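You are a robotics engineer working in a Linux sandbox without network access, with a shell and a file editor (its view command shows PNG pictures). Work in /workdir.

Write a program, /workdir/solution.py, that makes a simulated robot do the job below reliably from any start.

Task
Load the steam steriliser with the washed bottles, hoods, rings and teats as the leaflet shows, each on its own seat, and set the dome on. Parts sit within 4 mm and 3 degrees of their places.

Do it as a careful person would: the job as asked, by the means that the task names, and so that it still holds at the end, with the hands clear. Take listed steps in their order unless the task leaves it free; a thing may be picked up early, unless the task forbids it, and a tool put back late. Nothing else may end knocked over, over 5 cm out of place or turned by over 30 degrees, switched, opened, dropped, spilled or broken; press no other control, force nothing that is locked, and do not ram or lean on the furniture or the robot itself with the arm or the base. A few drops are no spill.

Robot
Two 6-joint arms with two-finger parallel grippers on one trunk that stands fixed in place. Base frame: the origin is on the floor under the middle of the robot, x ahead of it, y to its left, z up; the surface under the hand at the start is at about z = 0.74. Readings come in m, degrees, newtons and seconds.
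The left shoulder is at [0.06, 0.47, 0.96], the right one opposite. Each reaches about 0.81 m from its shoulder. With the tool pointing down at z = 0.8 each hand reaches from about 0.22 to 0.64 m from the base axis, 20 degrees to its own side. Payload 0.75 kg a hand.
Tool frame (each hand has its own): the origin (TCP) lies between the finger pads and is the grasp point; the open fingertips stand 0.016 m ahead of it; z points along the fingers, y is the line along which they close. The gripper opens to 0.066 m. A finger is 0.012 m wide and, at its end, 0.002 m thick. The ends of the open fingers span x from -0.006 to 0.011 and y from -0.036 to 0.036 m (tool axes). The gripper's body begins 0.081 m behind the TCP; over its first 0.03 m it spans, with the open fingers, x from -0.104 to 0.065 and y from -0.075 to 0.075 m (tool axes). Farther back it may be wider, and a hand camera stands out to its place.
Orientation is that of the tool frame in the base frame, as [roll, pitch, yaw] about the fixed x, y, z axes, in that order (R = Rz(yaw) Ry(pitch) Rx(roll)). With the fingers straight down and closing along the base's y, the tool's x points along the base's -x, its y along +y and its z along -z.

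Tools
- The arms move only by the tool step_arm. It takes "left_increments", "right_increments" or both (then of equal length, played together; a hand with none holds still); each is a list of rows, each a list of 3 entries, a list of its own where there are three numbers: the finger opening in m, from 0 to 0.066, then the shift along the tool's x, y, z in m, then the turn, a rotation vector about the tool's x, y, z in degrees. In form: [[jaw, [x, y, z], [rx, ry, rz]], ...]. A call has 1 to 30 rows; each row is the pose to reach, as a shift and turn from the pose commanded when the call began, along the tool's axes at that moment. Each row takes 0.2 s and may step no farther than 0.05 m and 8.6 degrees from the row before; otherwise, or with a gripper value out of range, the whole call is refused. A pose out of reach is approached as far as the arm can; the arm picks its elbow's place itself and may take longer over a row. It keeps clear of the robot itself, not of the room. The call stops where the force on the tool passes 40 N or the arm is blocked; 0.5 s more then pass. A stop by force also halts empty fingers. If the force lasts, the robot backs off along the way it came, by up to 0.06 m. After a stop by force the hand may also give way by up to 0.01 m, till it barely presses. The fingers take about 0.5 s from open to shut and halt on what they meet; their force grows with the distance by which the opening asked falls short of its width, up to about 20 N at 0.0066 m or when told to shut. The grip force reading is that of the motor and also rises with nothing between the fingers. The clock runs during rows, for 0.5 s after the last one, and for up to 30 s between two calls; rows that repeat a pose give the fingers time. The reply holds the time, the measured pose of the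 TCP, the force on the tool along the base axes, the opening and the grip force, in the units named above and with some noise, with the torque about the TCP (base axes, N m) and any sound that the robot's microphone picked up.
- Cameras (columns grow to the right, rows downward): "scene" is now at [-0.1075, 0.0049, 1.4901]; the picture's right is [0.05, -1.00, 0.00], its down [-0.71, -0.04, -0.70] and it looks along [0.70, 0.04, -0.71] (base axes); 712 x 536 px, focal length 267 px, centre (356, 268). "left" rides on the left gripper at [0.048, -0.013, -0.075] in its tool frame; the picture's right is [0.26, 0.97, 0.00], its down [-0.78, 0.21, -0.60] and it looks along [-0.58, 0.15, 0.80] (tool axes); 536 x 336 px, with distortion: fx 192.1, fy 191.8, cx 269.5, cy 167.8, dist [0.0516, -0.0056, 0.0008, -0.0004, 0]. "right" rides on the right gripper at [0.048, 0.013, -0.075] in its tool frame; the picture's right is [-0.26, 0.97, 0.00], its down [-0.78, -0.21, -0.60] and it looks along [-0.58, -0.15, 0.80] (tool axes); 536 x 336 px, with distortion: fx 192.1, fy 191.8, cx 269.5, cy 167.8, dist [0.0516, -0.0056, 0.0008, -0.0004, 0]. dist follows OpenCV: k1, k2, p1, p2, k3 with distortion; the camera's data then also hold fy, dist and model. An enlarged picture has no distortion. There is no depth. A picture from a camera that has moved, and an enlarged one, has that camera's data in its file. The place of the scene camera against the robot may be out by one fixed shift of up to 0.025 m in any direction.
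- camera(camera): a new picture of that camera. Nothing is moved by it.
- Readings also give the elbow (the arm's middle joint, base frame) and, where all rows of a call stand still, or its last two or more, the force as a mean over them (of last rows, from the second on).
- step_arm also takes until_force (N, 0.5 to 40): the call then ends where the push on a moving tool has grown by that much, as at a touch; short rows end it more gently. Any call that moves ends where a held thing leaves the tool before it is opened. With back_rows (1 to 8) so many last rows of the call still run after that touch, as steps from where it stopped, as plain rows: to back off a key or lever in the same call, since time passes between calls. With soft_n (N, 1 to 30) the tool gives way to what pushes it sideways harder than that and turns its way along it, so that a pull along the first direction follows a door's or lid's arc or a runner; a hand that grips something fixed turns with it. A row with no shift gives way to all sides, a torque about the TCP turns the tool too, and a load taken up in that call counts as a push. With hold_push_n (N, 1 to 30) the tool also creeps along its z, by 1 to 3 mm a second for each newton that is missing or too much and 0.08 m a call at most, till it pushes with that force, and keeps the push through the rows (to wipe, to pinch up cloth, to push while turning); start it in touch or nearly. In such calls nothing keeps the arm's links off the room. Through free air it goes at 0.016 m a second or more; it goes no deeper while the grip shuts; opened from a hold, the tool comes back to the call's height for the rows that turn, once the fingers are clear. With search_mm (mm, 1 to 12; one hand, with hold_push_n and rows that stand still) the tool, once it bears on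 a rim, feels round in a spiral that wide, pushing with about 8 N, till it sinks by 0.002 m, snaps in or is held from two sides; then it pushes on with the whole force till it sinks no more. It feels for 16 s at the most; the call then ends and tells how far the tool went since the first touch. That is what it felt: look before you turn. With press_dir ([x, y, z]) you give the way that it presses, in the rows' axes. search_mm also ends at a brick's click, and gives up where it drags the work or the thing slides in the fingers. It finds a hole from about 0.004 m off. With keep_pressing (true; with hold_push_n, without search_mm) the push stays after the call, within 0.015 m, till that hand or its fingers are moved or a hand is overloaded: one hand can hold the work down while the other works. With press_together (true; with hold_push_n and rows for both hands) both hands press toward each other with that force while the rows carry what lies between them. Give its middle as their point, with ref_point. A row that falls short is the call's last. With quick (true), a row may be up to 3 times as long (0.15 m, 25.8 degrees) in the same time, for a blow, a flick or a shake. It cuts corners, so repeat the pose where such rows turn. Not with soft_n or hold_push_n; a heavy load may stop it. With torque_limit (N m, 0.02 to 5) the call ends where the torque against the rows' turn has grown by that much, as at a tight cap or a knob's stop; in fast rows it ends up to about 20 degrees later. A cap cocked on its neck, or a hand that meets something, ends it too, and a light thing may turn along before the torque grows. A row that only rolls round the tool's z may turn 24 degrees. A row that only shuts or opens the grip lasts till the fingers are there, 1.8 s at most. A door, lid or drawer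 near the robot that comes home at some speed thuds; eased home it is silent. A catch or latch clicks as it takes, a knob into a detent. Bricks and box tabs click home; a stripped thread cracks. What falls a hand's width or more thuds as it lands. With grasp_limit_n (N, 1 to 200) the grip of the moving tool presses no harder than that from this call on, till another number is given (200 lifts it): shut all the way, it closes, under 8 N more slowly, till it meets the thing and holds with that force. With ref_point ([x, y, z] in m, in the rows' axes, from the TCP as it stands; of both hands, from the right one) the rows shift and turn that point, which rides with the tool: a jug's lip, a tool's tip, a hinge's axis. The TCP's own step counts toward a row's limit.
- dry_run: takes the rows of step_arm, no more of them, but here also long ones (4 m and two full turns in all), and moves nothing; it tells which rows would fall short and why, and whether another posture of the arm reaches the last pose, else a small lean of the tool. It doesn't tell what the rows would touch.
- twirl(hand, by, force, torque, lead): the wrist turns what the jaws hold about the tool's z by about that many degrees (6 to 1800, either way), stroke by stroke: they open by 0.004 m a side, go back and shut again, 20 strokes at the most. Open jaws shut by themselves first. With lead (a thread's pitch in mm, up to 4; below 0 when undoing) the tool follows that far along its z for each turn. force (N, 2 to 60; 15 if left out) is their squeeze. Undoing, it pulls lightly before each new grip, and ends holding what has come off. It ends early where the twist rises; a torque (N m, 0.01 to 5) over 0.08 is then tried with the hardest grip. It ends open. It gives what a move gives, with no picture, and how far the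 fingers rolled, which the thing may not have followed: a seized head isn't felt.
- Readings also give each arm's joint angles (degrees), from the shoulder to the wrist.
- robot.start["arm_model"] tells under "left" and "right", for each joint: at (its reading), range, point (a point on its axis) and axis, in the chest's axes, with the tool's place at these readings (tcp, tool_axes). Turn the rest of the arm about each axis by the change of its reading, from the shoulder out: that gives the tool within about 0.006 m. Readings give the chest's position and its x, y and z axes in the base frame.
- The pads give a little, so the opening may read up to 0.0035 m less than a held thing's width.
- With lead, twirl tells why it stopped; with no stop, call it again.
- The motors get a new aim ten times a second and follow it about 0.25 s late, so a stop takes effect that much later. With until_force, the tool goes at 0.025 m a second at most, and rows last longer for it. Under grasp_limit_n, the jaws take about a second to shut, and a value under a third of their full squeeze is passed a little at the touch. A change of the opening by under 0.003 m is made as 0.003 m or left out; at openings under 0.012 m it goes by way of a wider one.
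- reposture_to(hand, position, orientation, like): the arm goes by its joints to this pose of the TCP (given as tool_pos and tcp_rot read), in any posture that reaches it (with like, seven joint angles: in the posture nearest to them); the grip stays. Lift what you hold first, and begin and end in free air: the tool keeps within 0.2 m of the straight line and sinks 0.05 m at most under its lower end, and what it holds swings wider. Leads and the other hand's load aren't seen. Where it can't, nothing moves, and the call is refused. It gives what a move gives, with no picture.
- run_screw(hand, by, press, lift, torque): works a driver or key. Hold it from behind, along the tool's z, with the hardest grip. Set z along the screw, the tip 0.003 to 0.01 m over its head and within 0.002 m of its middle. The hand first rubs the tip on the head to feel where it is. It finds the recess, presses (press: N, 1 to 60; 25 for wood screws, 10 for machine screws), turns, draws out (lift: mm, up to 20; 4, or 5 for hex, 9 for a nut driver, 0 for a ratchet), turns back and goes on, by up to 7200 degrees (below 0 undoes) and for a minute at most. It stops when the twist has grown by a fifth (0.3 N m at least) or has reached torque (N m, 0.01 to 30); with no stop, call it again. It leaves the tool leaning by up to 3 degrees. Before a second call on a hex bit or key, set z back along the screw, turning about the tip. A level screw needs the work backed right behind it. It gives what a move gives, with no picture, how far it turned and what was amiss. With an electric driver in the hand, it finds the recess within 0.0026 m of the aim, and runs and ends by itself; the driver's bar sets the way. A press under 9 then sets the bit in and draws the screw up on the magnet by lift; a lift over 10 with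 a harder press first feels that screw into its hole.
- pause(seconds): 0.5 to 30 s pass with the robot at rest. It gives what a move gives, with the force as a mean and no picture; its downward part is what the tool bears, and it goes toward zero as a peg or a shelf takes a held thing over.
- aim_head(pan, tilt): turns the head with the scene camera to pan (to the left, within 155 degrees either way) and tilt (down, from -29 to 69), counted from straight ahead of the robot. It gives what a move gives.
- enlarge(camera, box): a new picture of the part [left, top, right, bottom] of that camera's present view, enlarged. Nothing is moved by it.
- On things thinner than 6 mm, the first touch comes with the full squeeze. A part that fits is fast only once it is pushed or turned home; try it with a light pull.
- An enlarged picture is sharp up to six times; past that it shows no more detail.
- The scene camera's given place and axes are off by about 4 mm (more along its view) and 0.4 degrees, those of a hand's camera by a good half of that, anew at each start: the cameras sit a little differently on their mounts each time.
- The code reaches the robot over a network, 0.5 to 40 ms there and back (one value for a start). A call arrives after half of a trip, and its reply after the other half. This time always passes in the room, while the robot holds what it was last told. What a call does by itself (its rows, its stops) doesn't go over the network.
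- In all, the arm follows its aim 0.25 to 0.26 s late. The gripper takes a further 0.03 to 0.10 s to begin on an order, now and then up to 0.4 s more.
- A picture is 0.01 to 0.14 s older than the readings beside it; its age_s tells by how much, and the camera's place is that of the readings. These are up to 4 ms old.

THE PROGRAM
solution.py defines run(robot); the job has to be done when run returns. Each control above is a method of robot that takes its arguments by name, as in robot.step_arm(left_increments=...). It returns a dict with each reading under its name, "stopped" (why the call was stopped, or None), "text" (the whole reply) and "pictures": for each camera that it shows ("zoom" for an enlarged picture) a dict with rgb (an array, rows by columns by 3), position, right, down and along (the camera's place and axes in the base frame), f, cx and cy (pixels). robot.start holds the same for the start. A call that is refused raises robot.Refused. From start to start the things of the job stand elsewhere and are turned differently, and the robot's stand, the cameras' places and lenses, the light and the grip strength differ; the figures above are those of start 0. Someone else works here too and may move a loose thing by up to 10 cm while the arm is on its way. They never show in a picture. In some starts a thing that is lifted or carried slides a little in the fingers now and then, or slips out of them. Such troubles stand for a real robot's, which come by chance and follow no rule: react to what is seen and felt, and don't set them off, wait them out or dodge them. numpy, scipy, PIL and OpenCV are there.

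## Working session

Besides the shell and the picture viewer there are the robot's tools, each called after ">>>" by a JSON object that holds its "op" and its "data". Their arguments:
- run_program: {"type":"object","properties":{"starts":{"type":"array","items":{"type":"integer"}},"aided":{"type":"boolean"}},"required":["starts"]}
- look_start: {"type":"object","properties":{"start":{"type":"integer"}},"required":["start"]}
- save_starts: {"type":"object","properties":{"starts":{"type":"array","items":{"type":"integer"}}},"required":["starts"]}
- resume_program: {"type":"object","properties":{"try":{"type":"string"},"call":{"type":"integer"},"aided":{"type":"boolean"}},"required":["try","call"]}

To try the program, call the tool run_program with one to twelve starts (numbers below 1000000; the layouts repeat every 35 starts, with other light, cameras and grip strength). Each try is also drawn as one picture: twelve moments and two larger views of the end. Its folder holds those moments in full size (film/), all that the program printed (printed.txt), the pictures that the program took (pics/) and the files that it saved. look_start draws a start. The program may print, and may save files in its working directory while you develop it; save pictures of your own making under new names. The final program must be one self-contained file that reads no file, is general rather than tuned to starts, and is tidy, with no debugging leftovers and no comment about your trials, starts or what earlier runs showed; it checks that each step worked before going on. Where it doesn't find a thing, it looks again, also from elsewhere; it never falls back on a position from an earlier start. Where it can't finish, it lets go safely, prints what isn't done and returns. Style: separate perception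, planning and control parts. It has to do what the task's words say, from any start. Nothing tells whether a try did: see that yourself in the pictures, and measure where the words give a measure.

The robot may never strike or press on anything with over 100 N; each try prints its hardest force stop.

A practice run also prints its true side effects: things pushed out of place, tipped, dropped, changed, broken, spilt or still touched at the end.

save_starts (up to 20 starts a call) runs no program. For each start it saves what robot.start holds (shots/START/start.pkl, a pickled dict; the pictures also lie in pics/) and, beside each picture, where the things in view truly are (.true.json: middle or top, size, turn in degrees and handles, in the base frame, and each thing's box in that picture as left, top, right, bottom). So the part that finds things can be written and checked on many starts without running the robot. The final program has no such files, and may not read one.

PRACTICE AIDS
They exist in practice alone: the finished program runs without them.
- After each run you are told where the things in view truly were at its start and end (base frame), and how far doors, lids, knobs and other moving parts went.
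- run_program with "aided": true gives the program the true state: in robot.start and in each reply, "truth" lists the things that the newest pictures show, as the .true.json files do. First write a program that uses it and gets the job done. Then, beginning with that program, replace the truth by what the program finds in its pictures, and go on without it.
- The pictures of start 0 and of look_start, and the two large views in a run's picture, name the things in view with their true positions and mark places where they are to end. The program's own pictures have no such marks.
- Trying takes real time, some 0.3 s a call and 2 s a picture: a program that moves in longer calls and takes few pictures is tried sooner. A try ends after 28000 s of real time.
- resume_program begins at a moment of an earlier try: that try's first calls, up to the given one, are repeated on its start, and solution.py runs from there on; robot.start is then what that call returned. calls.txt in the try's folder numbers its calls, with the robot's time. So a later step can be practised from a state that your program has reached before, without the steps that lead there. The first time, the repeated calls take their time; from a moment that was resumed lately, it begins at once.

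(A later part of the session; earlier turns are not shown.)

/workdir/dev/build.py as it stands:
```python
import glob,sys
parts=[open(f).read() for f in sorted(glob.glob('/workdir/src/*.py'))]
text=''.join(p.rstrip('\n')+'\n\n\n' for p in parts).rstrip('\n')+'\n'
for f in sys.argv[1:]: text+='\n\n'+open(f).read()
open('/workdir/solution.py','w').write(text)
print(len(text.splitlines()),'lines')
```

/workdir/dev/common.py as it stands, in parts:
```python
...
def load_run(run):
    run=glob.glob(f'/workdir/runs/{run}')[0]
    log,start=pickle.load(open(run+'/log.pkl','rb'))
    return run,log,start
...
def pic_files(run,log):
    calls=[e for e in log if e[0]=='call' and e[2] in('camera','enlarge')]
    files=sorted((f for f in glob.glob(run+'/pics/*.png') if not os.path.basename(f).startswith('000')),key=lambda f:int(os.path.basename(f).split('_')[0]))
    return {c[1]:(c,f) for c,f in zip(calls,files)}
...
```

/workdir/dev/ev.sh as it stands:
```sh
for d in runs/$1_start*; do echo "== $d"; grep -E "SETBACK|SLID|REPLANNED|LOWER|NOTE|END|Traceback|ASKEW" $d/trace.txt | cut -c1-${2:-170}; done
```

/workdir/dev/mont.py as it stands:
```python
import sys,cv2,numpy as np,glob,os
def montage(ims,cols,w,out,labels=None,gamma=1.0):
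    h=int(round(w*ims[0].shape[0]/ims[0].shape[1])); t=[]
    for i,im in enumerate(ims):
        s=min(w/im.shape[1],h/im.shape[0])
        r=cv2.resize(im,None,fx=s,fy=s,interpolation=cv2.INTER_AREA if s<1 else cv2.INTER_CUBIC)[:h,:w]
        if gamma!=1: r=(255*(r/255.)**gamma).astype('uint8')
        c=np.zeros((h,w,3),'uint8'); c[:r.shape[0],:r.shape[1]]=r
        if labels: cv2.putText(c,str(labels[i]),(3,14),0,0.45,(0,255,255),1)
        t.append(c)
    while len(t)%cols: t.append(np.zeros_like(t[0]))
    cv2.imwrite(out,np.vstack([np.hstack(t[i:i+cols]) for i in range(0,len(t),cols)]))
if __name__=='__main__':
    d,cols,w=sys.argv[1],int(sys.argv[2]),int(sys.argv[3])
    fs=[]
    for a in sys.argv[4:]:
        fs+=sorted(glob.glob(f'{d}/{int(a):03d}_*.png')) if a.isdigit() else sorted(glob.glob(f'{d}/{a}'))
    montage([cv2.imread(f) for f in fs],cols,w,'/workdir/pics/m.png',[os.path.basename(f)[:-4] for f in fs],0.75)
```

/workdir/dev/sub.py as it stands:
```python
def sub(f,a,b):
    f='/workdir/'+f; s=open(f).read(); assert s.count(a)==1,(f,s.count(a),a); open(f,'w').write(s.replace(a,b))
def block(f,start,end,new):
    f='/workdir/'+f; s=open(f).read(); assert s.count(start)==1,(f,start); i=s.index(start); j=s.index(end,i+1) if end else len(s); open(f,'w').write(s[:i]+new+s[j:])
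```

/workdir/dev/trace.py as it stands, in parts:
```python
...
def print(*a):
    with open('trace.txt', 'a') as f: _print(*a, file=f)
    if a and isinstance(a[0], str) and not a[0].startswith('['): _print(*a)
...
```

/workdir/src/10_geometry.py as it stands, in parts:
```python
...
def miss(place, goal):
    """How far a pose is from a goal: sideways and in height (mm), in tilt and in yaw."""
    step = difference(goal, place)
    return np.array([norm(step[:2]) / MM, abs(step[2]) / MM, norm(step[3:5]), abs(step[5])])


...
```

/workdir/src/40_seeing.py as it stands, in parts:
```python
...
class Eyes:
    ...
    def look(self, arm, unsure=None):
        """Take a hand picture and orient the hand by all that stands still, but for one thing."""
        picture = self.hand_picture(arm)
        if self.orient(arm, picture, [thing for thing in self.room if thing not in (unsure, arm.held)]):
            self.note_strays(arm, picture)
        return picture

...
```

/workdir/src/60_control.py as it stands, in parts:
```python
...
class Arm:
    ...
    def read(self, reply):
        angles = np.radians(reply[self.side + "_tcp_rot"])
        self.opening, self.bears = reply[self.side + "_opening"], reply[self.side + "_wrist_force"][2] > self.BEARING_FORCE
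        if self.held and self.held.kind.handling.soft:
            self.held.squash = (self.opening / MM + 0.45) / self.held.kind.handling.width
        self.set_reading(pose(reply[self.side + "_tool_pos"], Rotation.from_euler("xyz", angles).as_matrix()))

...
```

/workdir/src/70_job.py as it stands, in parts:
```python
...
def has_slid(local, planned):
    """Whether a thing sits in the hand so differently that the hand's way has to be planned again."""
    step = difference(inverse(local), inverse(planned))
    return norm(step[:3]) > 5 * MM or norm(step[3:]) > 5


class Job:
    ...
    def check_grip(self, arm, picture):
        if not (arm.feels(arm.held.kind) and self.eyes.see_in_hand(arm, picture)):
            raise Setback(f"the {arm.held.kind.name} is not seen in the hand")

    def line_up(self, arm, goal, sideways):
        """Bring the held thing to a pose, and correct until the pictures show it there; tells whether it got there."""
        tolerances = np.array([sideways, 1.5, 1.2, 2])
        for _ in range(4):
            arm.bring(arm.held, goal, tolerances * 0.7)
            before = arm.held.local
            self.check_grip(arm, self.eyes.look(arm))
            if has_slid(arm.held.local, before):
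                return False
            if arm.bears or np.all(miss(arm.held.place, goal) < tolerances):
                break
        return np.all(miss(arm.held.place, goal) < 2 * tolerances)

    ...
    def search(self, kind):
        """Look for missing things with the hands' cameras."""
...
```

>>> {"op": "run_program", "data": {"starts": [161,113,124,110,119,105]}}

```text
start 161: the program ran to its end; ended at 1013 s after 812 calls; force stops 0; side effects: none; picture: runs/035_start161/film.png
truly, at the start (base frame, m): steam steriliser middle [0.526, 0.05, 0.832], turned -90.0 degrees; purple washed hood middle [0.561, 0.466, 0.767], turned -90.0 degrees; purple washed ring middle [0.487, 0.466, 0.754], turned -90.0 degrees; purple washed bottle middle [0.643, 0.392, 0.79], turned 90.0 degrees; amber teat middle [0.419, 0.466, 0.765], turned -90.0 degrees; purple washed hood middle [0.561, 0.392, 0.767], turned -90.0 degrees; purple washed ring middle [0.487, 0.392, 0.754], turned -90.0 degrees; amber teat middle [0.419, 0.392, 0.765], turned -90.0 degrees; purple washed bottle middle [0.643, 0.466, 0.79], turned 90.0 degrees; purple washed bottle middle [0.643, 0.318, 0.79], turned 90.0 degrees; purple washed hood middle [0.561, 0.318, 0.767], turned -90.0 degrees; purple washed ring middle [0.487, 0.318, 0.754], turned -90.0 degrees; upper rack middle [0.436, -0.175, 0.762], turned -88.0 degrees; amber teat middle [0.419, 0.318, 0.765], turned -90.0 degrees; purple washed bottle middle [0.643, 0.244, 0.79], turned 90.0 degrees; purple washed hood middle [0.561, 0.244, 0.767], turned -90.0 degrees
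truly, at the end (base frame, m): steam steriliser middle [0.526, 0.05, 0.832], turned -90.0 degrees; purple washed ring middle [0.589, 0.051, 0.912], turned -79.0 degrees; amber teat middle [0.48, 0.004, 0.925], turned -89.0 degrees; purple washed hood middle [0.528, -0.021, 0.823], turned -55.0 degrees; purple washed ring middle [0.528, -0.012, 0.912], turned 46.0 degrees; amber teat middle [0.572, 0.005, 0.925], turned -124.0 degrees; purple washed bottle middle [0.474, -0.001, 0.846], turned 115.0 degrees; purple washed hood middle [0.526, 0.121, 0.823], turned -131.0 degrees; purple washed ring middle [0.525, 0.113, 0.912], turned -89.0 degrees; upper rack middle [0.526, 0.05, 0.921], turned 1.0 degrees; amber teat middle [0.57, 0.097, 0.925], turned -149.0 degrees; purple washed bottle middle [0.474, 0.101, 0.846], turned 80.0 degrees; purple washed hood middle [0.455, 0.051, 0.823], turned -41.0 degrees; steriliser dome middle [0.526, 0.051, 0.893], turned -46.0 degrees; purple washed ring middle [0.462, 0.05, 0.912], turned -157.0 degrees; amber teat middle [0.479, 0.095, 0.925], turned -20.0 degrees
Setback: the ring is not where it was.
The steriliser is loaded and its dome is on.
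END [812 1013s] real 1580

start 113: the program ran to its end; ended at 887 s after 723 calls; force stops 0; side effects: none; picture: runs/035_start113/film.png
truly, at the start (base frame, m): steam steriliser middle [0.426, 0.15, 0.832], turned -90.0 degrees; purple washed hood middle [0.461, 0.556, 0.767], turned -91.0 degrees; purple washed ring middle [0.382, 0.576, 0.754], turned -126.0 degrees; purple washed bottle middle [0.542, 0.481, 0.79], turned 89.0 degrees; amber teat middle [0.319, 0.557, 0.765], turned -91.0 degrees; purple washed hood middle [0.46, 0.482, 0.767], turned -91.0 degrees; purple washed ring middle [0.386, 0.483, 0.754], turned -91.0 degrees; amber teat middle [0.318, 0.483, 0.765], turned -91.0 degrees; purple washed bottle middle [0.543, 0.555, 0.79], turned 89.0 degrees; purple washed bottle middle [0.541, 0.407, 0.79], turned 89.0 degrees; purple washed hood middle [0.459, 0.408, 0.767], turned -91.0 degrees; purple washed ring middle [0.385, 0.409, 0.754], turned -91.0 degrees; upper rack middle [0.346, -0.085, 0.762], turned -90.0 degrees; amber teat middle [0.317, 0.409, 0.765], turned -91.0 degrees; purple washed bottle middle [0.541, 0.333, 0.79], turned 89.0 degrees; purple washed hood middle [0.459, 0.334, 0.767], turned -91.0 degrees
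truly, at the end (base frame, m): steam steriliser middle [0.426, 0.15, 0.832], turned -90.0 degrees; purple washed ring middle [0.364, 0.149, 0.912], turned -90.0 degrees; purple washed bottle middle [0.375, 0.099, 0.846], turned 129.0 degrees; amber teat middle [0.379, 0.195, 0.925], turned -81.0 degrees; purple washed hood middle [0.426, 0.08, 0.823], turned 20.0 degrees; purple washed ring middle [0.489, 0.151, 0.912], turned -100.0 degrees; amber teat middle [0.473, 0.105, 0.925], turned -51.0 degrees; purple washed bottle middle [0.377, 0.2, 0.846], turned 68.0 degrees; purple washed ring middle [0.427, 0.088, 0.912], turned -80.0 degrees; upper rack middle [0.426, 0.15, 0.921], turned -89.0 degrees; amber teat middle [0.471, 0.197, 0.925], turned -120.0 degrees; purple washed hood middle [0.355, 0.151, 0.823], turned -36.0 degrees; steriliser dome middle [0.426, 0.151, 0.893], turned -55.0 degrees; purple washed ring middle [0.426, 0.212, 0.912], turned -85.0 degrees; amber teat middle [0.38, 0.104, 0.925], turned -111.0 degrees; drying tray middle [0.43, 0.445, 0.757], turned -91.0 degrees
The steriliser is loaded and its dome is on.
END [723 886s] real 1440

start 124: the program ran to its end; ended at 887 s after 689 calls; force stops 0; side effects: none; picture: runs/035_start124/film.png
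truly, at the start (base frame, m): steam steriliser middle [0.426, 0.15, 0.832], turned -90.0 degrees; purple washed hood middle [0.46, 0.569, 0.767], turned 12.0 degrees; purple washed ring middle [0.394, 0.561, 0.754], turned -92.0 degrees; purple washed bottle middle [0.547, 0.482, 0.79], turned 88.0 degrees; amber teat middle [0.326, 0.563, 0.765], turned -92.0 degrees; purple washed hood middle [0.466, 0.485, 0.767], turned -92.0 degrees; purple washed ring middle [0.392, 0.487, 0.754], turned -92.0 degrees; amber teat middle [0.324, 0.489, 0.765], turned -92.0 degrees; purple washed bottle middle [0.55, 0.556, 0.79], turned 88.0 degrees; purple washed bottle middle [0.545, 0.408, 0.79], turned 88.0 degrees; purple washed hood middle [0.463, 0.411, 0.767], turned -92.0 degrees; purple washed ring middle [0.389, 0.413, 0.754], turned -92.0 degrees; upper rack middle [0.336, -0.077, 0.762], turned -89.0 degrees; amber teat middle [0.321, 0.416, 0.765], turned -92.0 degrees; purple washed bottle middle [0.543, 0.334, 0.79], turned 88.0 degrees; purple washed hood middle [0.461, 0.337, 0.767], turned -92.0 degrees
truly, at the end (base frame, m): steam steriliser middle [0.426, 0.15, 0.832], turned -90.0 degrees; purple washed hood middle [0.355, 0.149, 0.823], turned -37.0 degrees; purple washed ring middle [0.426, 0.214, 0.912], turned -110.0 degrees; amber teat middle [0.38, 0.194, 0.925], turned -81.0 degrees; purple washed ring middle [0.489, 0.151, 0.912], turned -96.0 degrees; amber teat middle [0.471, 0.196, 0.925], turned -136.0 degrees; purple washed bottle middle [0.375, 0.098, 0.846], turned 130.0 degrees; purple washed hood middle [0.425, 0.079, 0.823], turned 18.0 degrees; purple washed ring middle [0.427, 0.088, 0.912], turned -165.0 degrees; upper rack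 middle [0.426, 0.15, 0.921], turned -89.0 degrees; amber teat middle [0.472, 0.105, 0.925], turned -100.0 degrees; purple washed bottle middle [0.374, 0.202, 0.846], turned 79.0 degrees; steriliser dome middle [0.425, 0.149, 0.893], turned -59.0 degrees; purple washed ring middle [0.364, 0.149, 0.912], turned -105.0 degrees; amber teat middle [0.381, 0.103, 0.925], turned -111.0 degrees; drying tray middle [0.434, 0.449, 0.757], turned -92.0 degrees
The steriliser is loaded and its dome is on.
END [689 886s] real 1435

start 110: the program ran to its end; ended at 852 s after 645 calls; force stops 0; side effects: none; picture: runs/035_start110/film.png
truly, at the start (base frame, m): steam steriliser middle [0.476, 0.1, 0.832], turned -90.0 degrees; purple washed hood middle [0.506, 0.508, 0.767], turned -90.0 degrees; purple washed ring middle [0.432, 0.507, 0.754], turned -90.0 degrees; purple washed bottle middle [0.588, 0.434, 0.79], turned 90.0 degrees; amber teat middle [0.364, 0.507, 0.765], turned -90.0 degrees; purple washed hood middle [0.506, 0.434, 0.767], turned -90.0 degrees; purple washed ring middle [0.432, 0.433, 0.754], turned -90.0 degrees; amber teat middle [0.364, 0.433, 0.765], turned -90.0 degrees; purple washed bottle middle [0.588, 0.508, 0.79], turned 90.0 degrees; purple washed bottle middle [0.588, 0.36, 0.79], turned 90.0 degrees; purple washed hood middle [0.506, 0.36, 0.767], turned -90.0 degrees; purple washed ring middle [0.432, 0.359, 0.754], turned -90.0 degrees; upper rack middle [0.39, -0.14, 0.762], turned -89.0 degrees; amber teat middle [0.364, 0.359, 0.765], turned -90.0 degrees; purple washed bottle middle [0.589, 0.286, 0.79], turned 90.0 degrees; purple washed hood middle [0.507, 0.286, 0.767], turned -90.0 degrees
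truly, at the end (base frame, m): steam steriliser middle [0.476, 0.1, 0.832], turned -90.0 degrees; purple washed ring middle [0.413, 0.1, 0.912], turned 170.0 degrees; amber teat middle [0.431, 0.146, 0.925], turned -60.0 degrees; purple washed hood middle [0.475, 0.027, 0.823], turned -55.0 degrees; purple washed ring middle [0.478, 0.164, 0.912], turned -160.0 degrees; amber teat middle [0.523, 0.146, 0.925], turned -90.0 degrees; purple washed bottle middle [0.425, 0.048, 0.846], turned 130.0 degrees; purple washed ring middle [0.477, 0.037, 0.912], turned 35.0 degrees; upper rack middle [0.476, 0.1, 0.921], turned -90.0 degrees; amber teat middle [0.522, 0.053, 0.925], turned -125.0 degrees; purple washed bottle middle [0.425, 0.151, 0.846], turned 80.0 degrees; purple washed hood middle [0.405, 0.1, 0.823], turned -35.0 degrees; steriliser dome middle [0.476, 0.099, 0.893], turned -57.0 degrees; purple washed ring middle [0.539, 0.099, 0.912], turned -85.0 degrees; amber teat middle [0.429, 0.055, 0.925], turned -96.0 degrees
The steriliser is loaded and its dome is on.
END [645 852s] real 1348

start 119: the program ran to its end; ended at 915 s after 723 calls; force stops 0; side effects: none; picture: runs/035_start119/film.png
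truly, at the start (base frame, m): steam steriliser middle [0.476, 0.1, 0.832], turned -90.0 degrees; purple washed hood middle [0.511, 0.516, 0.767], turned -90.0 degrees; purple washed ring middle [0.437, 0.516, 0.754], turned -90.0 degrees; purple washed bottle middle [0.593, 0.442, 0.79], turned 90.0 degrees; amber teat middle [0.369, 0.516, 0.765], turned -90.0 degrees; purple washed hood middle [0.511, 0.442, 0.767], turned -90.0 degrees; purple washed ring middle [0.437, 0.442, 0.754], turned -90.0 degrees; amber teat middle [0.369, 0.442, 0.765], turned -90.0 degrees; purple washed bottle middle [0.593, 0.516, 0.79], turned 90.0 degrees; purple washed bottle middle [0.593, 0.368, 0.79], turned 90.0 degrees; purple washed hood middle [0.511, 0.368, 0.767], turned -90.0 degrees; purple washed ring middle [0.437, 0.368, 0.754], turned -90.0 degrees; upper rack middle [0.393, -0.124, 0.762], turned -89.0 degrees; amber teat middle [0.369, 0.368, 0.765], turned -90.0 degrees; purple washed bottle middle [0.593, 0.294, 0.79], turned 90.0 degrees; purple washed hood middle [0.511, 0.294, 0.767], turned -90.0 degrees
truly, at the end (base frame, m): steam steriliser middle [0.476, 0.1, 0.832], turned -90.0 degrees; purple washed ring middle [0.413, 0.1, 0.912], turned 170.0 degrees; amber teat middle [0.43, 0.146, 0.925], turned -64.0 degrees; purple washed hood middle [0.477, 0.029, 0.823], turned -43.0 degrees; purple washed ring middle [0.477, 0.165, 0.912], turned -160.0 degrees; amber teat middle [0.43, 0.054, 0.925], turned -165.0 degrees; purple washed bottle middle [0.425, 0.049, 0.846], turned 130.0 degrees; purple washed ring middle [0.476, 0.038, 0.912], turned 35.0 degrees; upper rack middle [0.476, 0.101, 0.921], turned -90.0 degrees; amber teat middle [0.522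, 0.054, 0.925], turned -125.0 degrees; purple washed bottle middle [0.425, 0.151, 0.846], turned 80.0 degrees; purple washed hood middle [0.406, 0.101, 0.823], turned -35.0 degrees; steriliser dome middle [0.475, 0.1, 0.893], turned -59.0 degrees; purple washed ring middle [0.539, 0.1, 0.912], turned -80.0 degrees; amber teat middle [0.521, 0.146, 0.925], turned -100.0 degrees
Setback: a loose thing is not seen where it was, and may be in the way.
The steriliser is loaded and its dome is on.
END [723 915s] real 1446

start 105: the program ran to its end; ended at 845 s after 634 calls; force stops 0; side effects: none; picture: runs/035_start105/film.png
truly, at the start (base frame, m): steam steriliser middle [0.476, 0.05, 0.832], turned -90.0 degrees; purple washed hood middle [0.512, 0.467, 0.767], turned -86.0 degrees; purple washed ring middle [0.438, 0.462, 0.754], turned -86.0 degrees; purple washed bottle middle [0.599, 0.399, 0.79], turned 94.0 degrees; amber teat middle [0.37, 0.457, 0.765], turned -86.0 degrees; purple washed hood middle [0.517, 0.393, 0.767], turned -86.0 degrees; purple washed ring middle [0.443, 0.388, 0.754], turned -86.0 degrees; amber teat middle [0.375, 0.384, 0.765], turned -86.0 degrees; purple washed bottle middle [0.594, 0.473, 0.79], turned 94.0 degrees; purple washed bottle middle [0.604, 0.325, 0.79], turned 94.0 degrees; purple washed hood middle [0.522, 0.32, 0.767], turned -86.0 degrees; purple washed ring middle [0.448, 0.314, 0.754], turned -86.0 degrees; upper rack middle [0.396, -0.185, 0.762], turned -90.0 degrees; amber teat middle [0.38, 0.31, 0.765], turned -86.0 degrees; purple washed bottle middle [0.609, 0.251, 0.79], turned 94.0 degrees; purple washed hood middle [0.527, 0.246, 0.767], turned -86.0 degrees
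truly, at the end (base frame, m): steam steriliser middle [0.476, 0.05, 0.832], turned -90.0 degrees; purple washed ring middle [0.475, 0.114, 0.912], turned -171.0 degrees; amber teat middle [0.429, 0.095, 0.925], turned -45.0 degrees; purple washed hood middle [0.476, -0.022, 0.823], turned -45.0 degrees; purple washed ring middle [0.411, 0.05, 0.912], turned -101.0 degrees; amber teat middle [0.429, 0.003, 0.925], turned -140.0 degrees; purple washed bottle middle [0.425, -0.001, 0.846], turned 119.0 degrees; purple washed ring middle [0.537, 0.051, 0.912], turned -79.0 degrees; upper rack middle [0.476, 0.05, 0.921], turned -89.0 degrees; amber teat middle [0.522, 0.004, 0.925], turned -111.0 degrees; purple washed bottle middle [0.426, 0.101, 0.846], turned 69.0 degrees; purple washed hood middle [0.405, 0.051, 0.823], turned -36.0 degrees; steriliser dome middle [0.477, 0.051, 0.893], turned -65.0 degrees; purple washed ring middle [0.477, -0.013, 0.912], turned 15.0 degrees; amber teat middle [0.52, 0.096, 0.925], turned -95.0 degrees
The steriliser is loaded and its dome is on.
END [634 845s] real 1340
```

```bash
cd /workdir && bash dev/ev.sh 035 200; grep -h "PICK dome" runs/035_*/trace.txt | cut -c1-120
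```

```text
== runs/035_start105
[288 420s]   inhand rack True SLID sup 0.35 chi 4.0 (2.2 1.0 0.9 -0.7 0.5 2.3) sup 0.65 chi 0.9 (3.9 0.3 3.5 -0.3 0.4 0.2) n 373 sq 1.000
[355 514s]   inhand ring True SLID sup 1.00 chi 4.1 (1.5 0.0 1.9 -0.1 2.3 0.1) sup 1.00 chi 0.6 (1.3 0.1 2.5 -0.2 2.5 0.1) n 73 sq 1.000
END [634 845s] real 1340
== runs/035_start110
END [645 852s] real 1348
== runs/035_start113
[361 478s]   inhand ring True SLID sup 0.62 chi 2.7 (0.8 -0.5 1.6 0.2 -0.4 -0.0) sup 0.91 chi 0.7 (-0.5 0.1 3.2 0.0 -3.4 0.0) n 80 sq 1.000
[673 850s] LOWER FAILED
[676 853s] PUT dome REPLANNED grip error (-9.8 0.1 0.7 -0.8 -3.9 -1.2)
END [723 886s] real 1440
== runs/035_start119
[46 86s] SETBACK a loose thing is not seen where it was, and may be in the way
END [723 915s] real 1446
== runs/035_start124
[62 107s]   inhand hood True SLID sup 0.47 chi 0.3 (0.2 -0.1 0.0 0.1 0.2 -0.0) sup 0.63 chi 0.5 (0.5 -0.1 -0.1 -0.8 3.3 0.2) n 38 sq 1.000
END [689 886s] real 1435
== runs/035_start161
[31 59s]   inhand hood True SLID sup 0.66 chi 1.9 (-1.0 0.3 -0.7 -0.0 0.5 -0.0) sup 0.82 chi 0.4 (-0.9 0.2 -1.8 0.0 1.2 -0.1) n 44 sq 1.000
[117 181s]   inhand hood True SLID sup 0.64 chi 2.7 (2.0 0.2 0.0 -0.3 0.5 0.2) sup 0.86 chi 1.1 (3.0 0.7 2.0 -2.0 4.7 1.2) n 42 sq 1.000
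[413 570s]   inhand ring True SLID sup 0.60 chi 3.6 (1.6 0.1 1.3 -0.1 2.3 0.1) sup 0.73 chi 0.6 (2.0 0.1 1.3 -0.1 3.7 0.1) n 78 sq 1.000
[467 635s] SETBACK the ring is not where it was
[598 800s]   inhand teat True SLID sup 0.68 chi 0.5 (-0.2 0.1 -0.1 -0.1 -0.1 0.0) sup 0.92 chi 0.9 (-2.3 0.6 2.1 -0.1 -1.0 0.0) n 65 sq 0.800
[760 973s] LOWER FAILED
END [812 1013s] real 1580
[570 782s] PICK dome right tilt 56 yaws 40 65 (0.582 -0.304 0.740) -> (0.472 0.061 0.800)
[533 737s] PICK dome right tilt 20 yaws 25 43 (0.596 -0.261 0.740) -> (0.371 -0.111 0.740)
[588 796s] PICK dome left tilt 44 yaws -57 -46 (0.372 -0.109 0.740) -> (0.486 0.104 0.800)
[579 748s] PICK dome right tilt 20 yaws 35 55 (0.526 -0.220 0.740) -> (0.309 -0.069 0.740)
[633 808s] PICK dome left tilt 30 yaws -55 -45 (0.310 -0.070 0.740) -> (0.418 0.146 0.800)
[600 789s] PICK dome right tilt 20 yaws 25 44 (0.598 -0.264 0.740) -> (0.383 -0.113 0.740)
[662 856s] PICK dome left tilt 44 yaws -56 -45 (0.384 -0.114 0.740) -> (0.490 0.102 0.800)
[569 765s] PICK dome right tilt 20 yaws 35 53 (0.558 -0.208 0.740) -> (0.335 -0.059 0.740)
[630 831s] PICK dome left tilt 30 yaws -57 -44 (0.334 -0.058 0.740) -> (0.445 0.156 0.800)
[652 857s] PICK dome right tilt 30 yaws 20 35 (0.633 -0.300 0.740) -> (0.414 -0.150 0.740)
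[702 918s] PICK dome left tilt 56 yaws -45 -25 (0.412 -0.151 0.740) -> (0.523 0.065 0.800)
```

```bash
cd /workdir && grep -B14 "LOWER FAILED" runs/035_start113/trace.txt | cut -c1-185; echo; grep -B14 "LOWER FAILED" runs/035_start161/trace.txt | cut -c1-185
```

```text
[661 839s]   refit dome held scene True sup 0.83 n 188 chi 0.9 (-0.2 0.1 -0.2 -0.0 0.0 0.0) sd (0.1 0.2 0.2 2.7 0.2 3.1)
[661 839s]   inhand dome True  sup 0.84 chi 0.6 (-0.5 0.2 -0.1 -0.0 -0.1 0.0) sup 0.84 chi 0.1 (-0.5 0.2 -0.2 -0.0 -0.1 0.0) n 138 sq 1.000
[662 841s]   bring 1 calls, z 156.2 left (-0.4 0.4 -1.0 0.1 0.1 0.1) F [5.1, -5.0, 1.1] jaw 31.0
[663 841s]   orient l True sup 0.67 n 271 chi 0.3 (0.1 0.1 0.0 -0.0 0.0 -0.0) sd (0.5 0.5 0.4 0.1 0.1 0.1)
[664 841s]   refit dome held scene True sup 0.87 n 194 chi 1.3 (-0.2 -0.0 -0.3 -0.0 0.0 0.1) sd (0.2 0.2 0.2 2.7 0.2 3.1)
[664 841s]   inhand dome True  sup 0.83 chi 0.4 (-0.2 0.1 -0.2 -0.0 -0.0 0.0) sup 0.83 chi 0.1 (-0.2 0.1 -0.2 -0.0 -0.0 0.0) n 136 sq 1.000
[668 847s]   bring 4 calls, z 112.2 left (-0.1 0.1 -0.5 0.1 -0.0 -0.1) F [6.4, -6.0, -0.8] jaw 31.0
[669 847s]   orient l True sup 0.56 n 308 chi 0.5 (-0.0 0.1 -0.0 0.0 0.1 -0.0) sd (0.3 0.3 0.3 0.1 0.1 0.1)
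[670 847s]   refit dome held scene True sup 0.87 n 133 chi 0.9 (-0.6 0.4 -0.2 0.1 0.1 0.1) sd (0.2 0.3 0.3 2.7 0.3 3.1)
[670 847s]   inhand dome True  sup 0.88 chi 0.6 (-0.8 0.1 0.0 0.0 -0.2 0.0) sup 0.88 chi 0.2 (-3.2 -0.2 1.4 0.1 -1.1 -0.0) n 43 sq 1.000
[671 850s]   bring 1 calls, z 72.2 left (-0.5 -0.9 -0.6 -0.2 -0.0 -0.2) F [0.4, -0.9, 1.4] jaw 29.5
[672 850s]   orient l False sup 0.45 n 264 chi 0.4 (0.1 -0.1 -0.2 -0.0 -0.0 -0.0) sd (0.2 0.2 0.2 0.1 0.1 0.1)
[673 850s]   refit dome held scene True sup 0.63 n 90 chi 0.8 (-1.1 1.4 -0.2 0.5 0.3 0.3) sd (0.2 0.3 0.3 2.5 0.4 2.9)
[673 850s]   inhand dome True  sup 0.56 chi 0.8 (-0.0 0.7 -0.3 -0.0 0.1 0.0) sup 1.00 chi 1.0 (-8.7 -0.4 -0.1 0.2 -3.7 -0.0) n 41 sq 1.000
[673 850s] LOWER FAILED

[747 963s]   refit dome held scene True sup 0.81 n 166 chi 0.8 (0.1 -0.1 -0.1 -0.1 -0.1 -0.6) sd (0.2 0.2 0.3 3.0 0.3 2.8)
[747 963s]   inhand dome True  sup 1.00 chi 0.3 (0.2 0.1 -0.5 -0.1 0.2 0.1) sup 1.00 chi 0.2 (1.1 0.1 -1.6 -0.1 0.7 0.0) n 44 sq 1.000
[751 967s]   bring 4 calls, z 156.2 left (0.3 -0.8 0.6 -0.3 -0.1 0.2) F [-4.5, 5.4, -4.0] jaw 31.3
[752 967s]   orient l False sup 0.00 n 0 chi 0.0 (0.0 0.0 0.0 0.0 0.0 0.0) sd (1.1 1.0 1.0 0.2 0.2 0.2)
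[753 967s]   refit dome held scene True sup 0.84 n 172 chi 0.6 (0.2 -0.4 -0.1 -0.2 -0.1 -0.1) sd (0.2 0.2 0.3 3.0 0.3 2.8)
[753 967s]   inhand dome True  sup 0.98 chi 0.4 (0.1 -0.1 -0.2 -0.0 0.1 0.0) sup 0.98 chi 0.2 (0.9 -0.2 -1.2 -0.1 0.6 -0.0) n 44 sq 1.000
[755 971s]   bring 2 calls, z 112.2 left (0.1 0.4 0.1 0.2 -0.1 -0.0) F [0.0, -0.1, -0.1] jaw 31.3
[756 971s]   orient l True sup 0.79 n 124 chi 0.5 (0.3 0.3 -0.1 -0.0 0.0 0.0) sd (0.5 0.4 0.4 0.2 0.2 0.2)
[757 971s]   refit dome held scene True sup 0.90 n 128 chi 0.3 (0.4 -0.2 -0.1 -0.1 -0.2 -0.1) sd (0.2 0.3 0.3 3.1 0.5 2.9)
[757 971s]   inhand dome True  sup 0.95 chi 0.3 (0.1 0.1 -0.2 -0.0 0.1 0.0) sup 0.96 chi 0.1 (0.9 0.0 -1.3 -0.0 0.6 0.0) n 43 sq 1.000
[758 973s]   bring 1 calls, z 72.2 left (-0.7 0.1 -0.6 0.1 0.0 -0.2) F [0.5, -0.4, -0.1] jaw 29.4
[759 973s]   orient l True sup 0.52 n 227 chi 0.6 (-0.3 0.2 -0.2 0.0 -0.0 -0.0) sd (0.3 0.3 0.2 0.1 0.1 0.1)
[760 973s]   refit dome held scene True sup 0.67 n 98 chi 0.3 (1.4 -0.1 -0.0 -0.0 -0.5 -0.2) sd (0.3 0.3 0.3 2.8 0.6 2.5)
[760 973s]   inhand dome True  sup 0.53 chi 0.6 (-0.1 0.4 -0.5 -0.1 0.1 0.1) sup 0.88 chi 1.1 (2.1 1.0 -3.8 -0.1 -0.7 0.3) n 40 sq 1.000
[760 973s] LOWER FAILED
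```

```bash
cd /workdir && python3 - <<'EOF'
import glob,re,numpy as np
n=0
for f in sorted(glob.glob('/workdir/runs/0[23]*/trace.txt')):
    held=False; last=None
    for l in open(f):
        if 'PUT dome' in l: held=True; n+=1; last=None
        if ' jaw 0.0' in l or 'SETBACK' in l: held=False
        m=re.search(r'bring (\d+) calls, z (\S+) left \(([^)]*)\) F \[([^\]]*)\] jaw (\S+)',l)
        if m and held:
            j=float(m.group(5))
            if last and abs(j-last[1])>0.5: print(f.split('/')[3],last,'->',m.group(2),j,m.group(1),m.group(3),m.group(4))
            last=(m.group(2),j)
print(n)
EOF
python3 - <<'EOF'
exec(open('/workdir/dev/common.py').read())
for r,n in (('035_start113',671),('035_start161',758)):
    run,log,start=load_run(r)
    e=[e for e in log if e[0]=='call' and e[1]==n][0]
    print(np.round([row[1] for row in e[3]['left_increments']],4)*1000); print(e[4]['text'][:700])
EOF
```

```text
020_start12 ('112.2', 32.0) -> 72.2 30.8 3 -0.9 -0.2 0.2 0.0 0.3 -0.3 4.2, 7.4, -1.8
020_start12 ('112.2', 32.1) -> 72.2 30.8 3 0.1 0.1 -0.1 0.1 0.1 -0.2 -3.9, -6.0, -4.3
027_start38 ('112.2', 31.1) -> 72.2 29.8 4 -0.8 -0.3 -2.2 -0.1 0.1 0.1 2.6, 4.1, -4.7
028_start72 ('170.2', 29.1) -> 156.2 28.5 4 1.4 -0.9 0.5 0.1 -0.1 -0.1 -3.3, -6.9, -5.3
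035_start113 ('112.2', 31.0) -> 72.2 29.5 1 -0.5 -0.9 -0.6 -0.2 -0.0 -0.2 0.4, -0.9, 1.4
035_start161 ('112.2', 31.3) -> 72.2 29.4 1 -0.7 0.1 -0.6 0.1 0.0 -0.2 0.5, -0.4, -0.1
95
[[ 5.8 -0.1 14.5]
 [ 7.8 -0.3 17.9]
 [10.8 -0.5 23.2]
 [14.7 -0.7 30.1]
 [18.7 -1.2 37.1]
 [21.7 -1.5 42.3]
 [23.6 -1.6 45.8]
 [24.6 -1.7 47.6]
 [24.6 -1.7 47.6]]
clock: 849.5
left_tool_pos: [0.4257, 0.1529, 0.9929]
left_tcp_rot: [178.7, 27.6, 133.7]
left_wrist_force: [0.4, -0.9, 1.4]
left_torque: [0.17, 0.11, -0.07]
left_opening: 0.0295
left_finger_force: 33.0
left_joint angles: [40.3, 8.3, 0.0, 96.9, 2.1, 47.2, -6.8]
left_elbow: [0.1381, 0.404, 1.248]
right_tool_pos: [0.2638, -0.4976, 1.0996]
right_tcp_rot: [178.6, 0.7, 176.4]
right_wrist_force: [-0.4, 1.3, -0.5]
right_torque: [-0.02, -0.03, -0.01]
right_opening: 0.0439
right_finger_force: 0.1
right_joint angles: [-9.1, -28.8, 0.0, 109.6, 1.5, 98.7, -5.3]
right_elbow: [-0.031, -0.455, 1.2518]
left joints allow a turn about the tool's z of: [160.0, -180.0]
chest position: [0.0, -0.0, 0.96]
chest axes
[[ 2.2 -0.6  1.4]
 [ 6.4 -0.1  4.1]
 [12.8  0.5  8.1]
 [21.4  1.  13.4]
 [27.8  1.5 17.4]
 [32.   1.8 20.1]
 [34.1  2.  21.4]
 [34.1  2.  21.4]]
clock: 973.4
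left_tool_pos: [0.5152, 0.0483, 0.9961]
left_tcp_rot: [-171.3, 55.9, 165.7]
left_wrist_force: [0.5, -0.4, -0.1]
left_torque: [0.06, 0.06, 0.1]
left_opening: 0.0294
left_finger_force: 24.3
left_joint angles: [49.2, 25.3, 0.0, 83.9, -51.3, 26.1, 68.3]
left_elbow: [0.1791, 0.332, 1.2061]
right_tool_pos: [0.2509, -0.5232, 1.1009]
right_tcp_rot: [-176.8, 0.6, -179.7]
right_wrist_force: [0.3, 0.1, 0.2]
right_torque: [0.04, -0.01, 0.01]
right_opening: 0.0442
right_finger_force: 0.0
right_joint angles: [-12.5, -30.7, 0.0, 110.7, -3.0, 98.7, -13.4]
right_elbow: [-0.0392, -0.4481, 1.248]
left joints allow a turn about the tool's z of: [240.0, -100.0]
chest position: [0.0002, 0.0002, 0.959
```

```bash
cd /workdir && python3 - <<'EOF'
exec(open('/workdir/dev/common.py').read())
rows=[]
for r,ns in (('035_start113',(670,673)),('035_start161',(757,760))):
    run,log,start=load_run(r); P=pic_files(run,log)
    rows.append(np.hstack([cv2.imread(P[n][1]) for n in ns]))
cv2.imwrite('pics/m1.png',np.vstack(rows))
EOF
grep -A22 "PUT dome" runs/020_start12/trace.txt | grep -E "bring|PUT|SETB|LOWER" | cut -c1-150 | head -24
```

```text
[566 744s] PUT dome  grip error (1.0 0.6 0.9 -0.2 -0.0 -0.2)
[568 747s]   bring 2 calls, z 213.0 left (0.6 -0.6 1.6 0.1 -0.2 -0.0) F [-0.5, 0.5, -5.5] jaw 32.0
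[569 748s]   bring 1 calls, z 220.2 left (0.1 0.2 -0.3 -0.1 -0.1 0.1) F [-5.3, -10.3, -7.9] jaw 32.0
[572 751s]   bring 1 calls, z 170.2 left (-1.1 0.3 -0.6 -0.1 0.1 -0.2) F [4.8, 10.1, 1.2] jaw 32.0
[578 756s]   bring 4 calls, z 156.2 left (-1.5 -0.2 0.4 -0.1 0.2 0.1) F [-1.4, -3.9, -3.2] jaw 32.0
[584 760s]   bring 4 calls, z 156.2 left (-0.4 1.8 2.3 0.3 0.0 -0.2) F [5.7, 9.8, 0.8] jaw 32.0
[588 762s]   bring 2 calls, z 156.2 left (0.2 0.7 0.6 0.1 -0.1 0.3) F [1.1, 1.7, -4.6] jaw 32.0
[591 765s]   bring 1 calls, z 112.2 left (0.9 -0.2 -1.0 -0.1 -0.2 0.1) F [0.9, 1.3, 0.6] jaw 32.0
[627 812s] PUT dome  grip error (2.0 1.2 0.9 0.0 0.2 0.3)
[628 814s]   bring 1 calls, z 213.7 left (-0.5 1.3 2.3 0.6 -0.2 0.3) F [6.6, 12.7, 3.2] jaw 32.1
[629 815s]   bring 1 calls, z 220.2 left (-1.5 1.2 0.3 0.2 0.2 -0.3) F [1.8, 5.6, -3.2] jaw 32.1
[634 820s]   bring 3 calls, z 170.2 left (-0.4 -0.7 -0.8 -0.2 -0.0 -0.1) F [-5.4, -8.1, -5.5] jaw 32.1
[640 824s]   bring 4 calls, z 156.2 left (-1.5 -0.4 -0.6 -0.1 0.1 0.1) F [5.3, 9.7, -0.4] jaw 32.1
[643 826s]   bring 1 calls, z 156.2 left (-0.5 0.0 0.4 0.1 0.1 -0.1) F [5.3, 10.4, 0.5] jaw 32.1
[649 831s]   bring 4 calls, z 112.2 left (0.4 -1.4 -0.6 -0.2 -0.1 0.1) F [-3.0, -3.2, -2.4] jaw 32.1
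[654 836s]   bring 3 calls, z 72.2 left (0.1 0.1 -0.1 0.1 0.1 -0.2) F [-3.9, -6.0, -4.3] jaw 30.8
[685 879s] PUT dome  grip error (0.8 1.9 -0.1 -0.2 0.0 0.5)
[686 880s]   bring 1 calls, z 212.6 left (0.4 1.2 4.3 0.5 -0.1 -0.1) F [6.2, 11.1, 2.2] jaw 31.6
[687 881s]   bring 1 calls, z 220.2 left (0.5 -0.5 0.1 -0.0 -0.1 -0.3) F [-6.1, -9.6, -8.5] jaw 31.6
[691 885s]   bring 2 calls, z 170.2 left (0.8 -0.2 0.4 -0.2 -0.3 0.1) F [5.6, 10.7, 0.1] jaw 31.6
[695 888s]   bring 2 calls, z 156.2 left (0.1 0.4 -0.8 -0.2 -0.0 0.4) F [-2.9, -6.0, -3.5] jaw 31.6
[700 893s]   bring 3 calls, z 112.2 left (0.3 0.7 1.0 0.1 -0.1 -0.1) F [4.3, 6.9, -1.5] jaw 31.6
[703 895s]   bring 1 calls, z 72.2 left (0.5 0.2 0.2 0.2 -0.2 0.1) F [1.0, 1.0, 0.2] jaw 31.6
[708 899s]   bring 3 calls, z 62.2 left (0.1 -0.5 0.2 -0.0 -0.1 0.1) F [0.7, 0.3, -0.3] jaw 31.6
```

View /workdir/pics/m1.png

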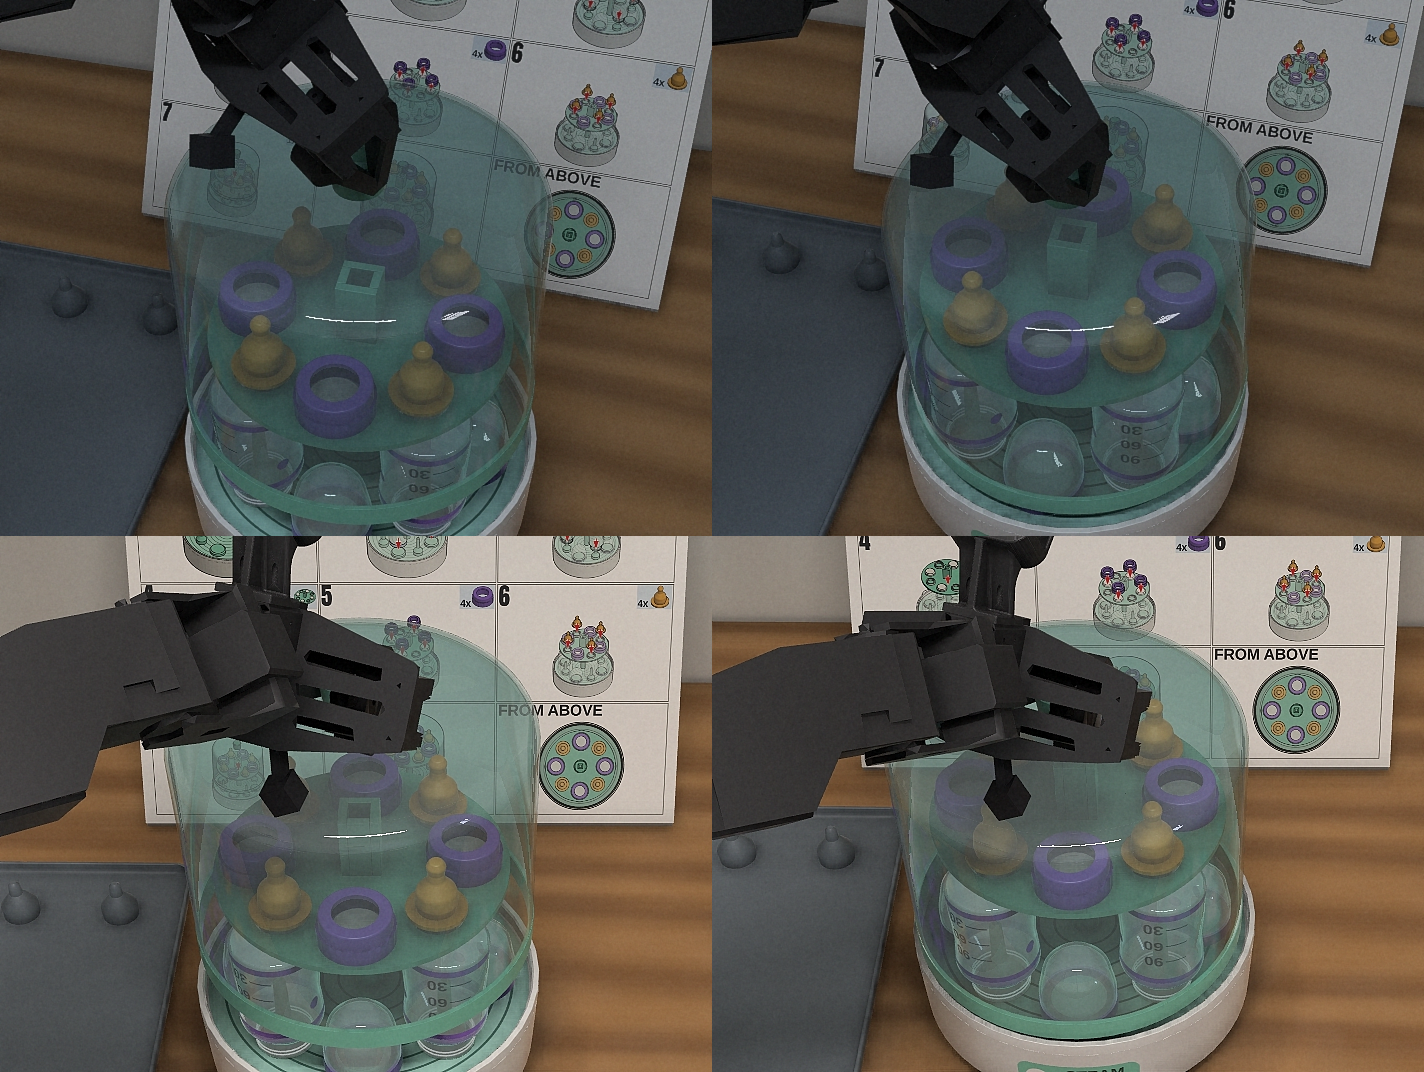

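```bash
cd /workdir && python3 - <<'EOF'
exec(open('/workdir/dev/sub.py').read())
sub('src/70_job.py','''            before = arm.held.local
            self.check_grip(arm, self.eyes.look(arm))
            if has_slid(arm.held.local, before):
                return False
''','''            before = arm.held.place
            self.check_grip(arm, self.eyes.look(arm))
            _, rise, tipping, _ = miss(arm.held.place, before)
            if rise > 5 or tipping > 6:     # it has caught on something, or slid far
                return False
''')
EOF
awk 'length>128{print FILENAME": "FNR": "length}' src/*.py; python3 dev/build.py dev/hooks.py dev/trace.py; rm -rf runs/020_* runs/021_* runs/022_*
```

```text
1923 lines
```

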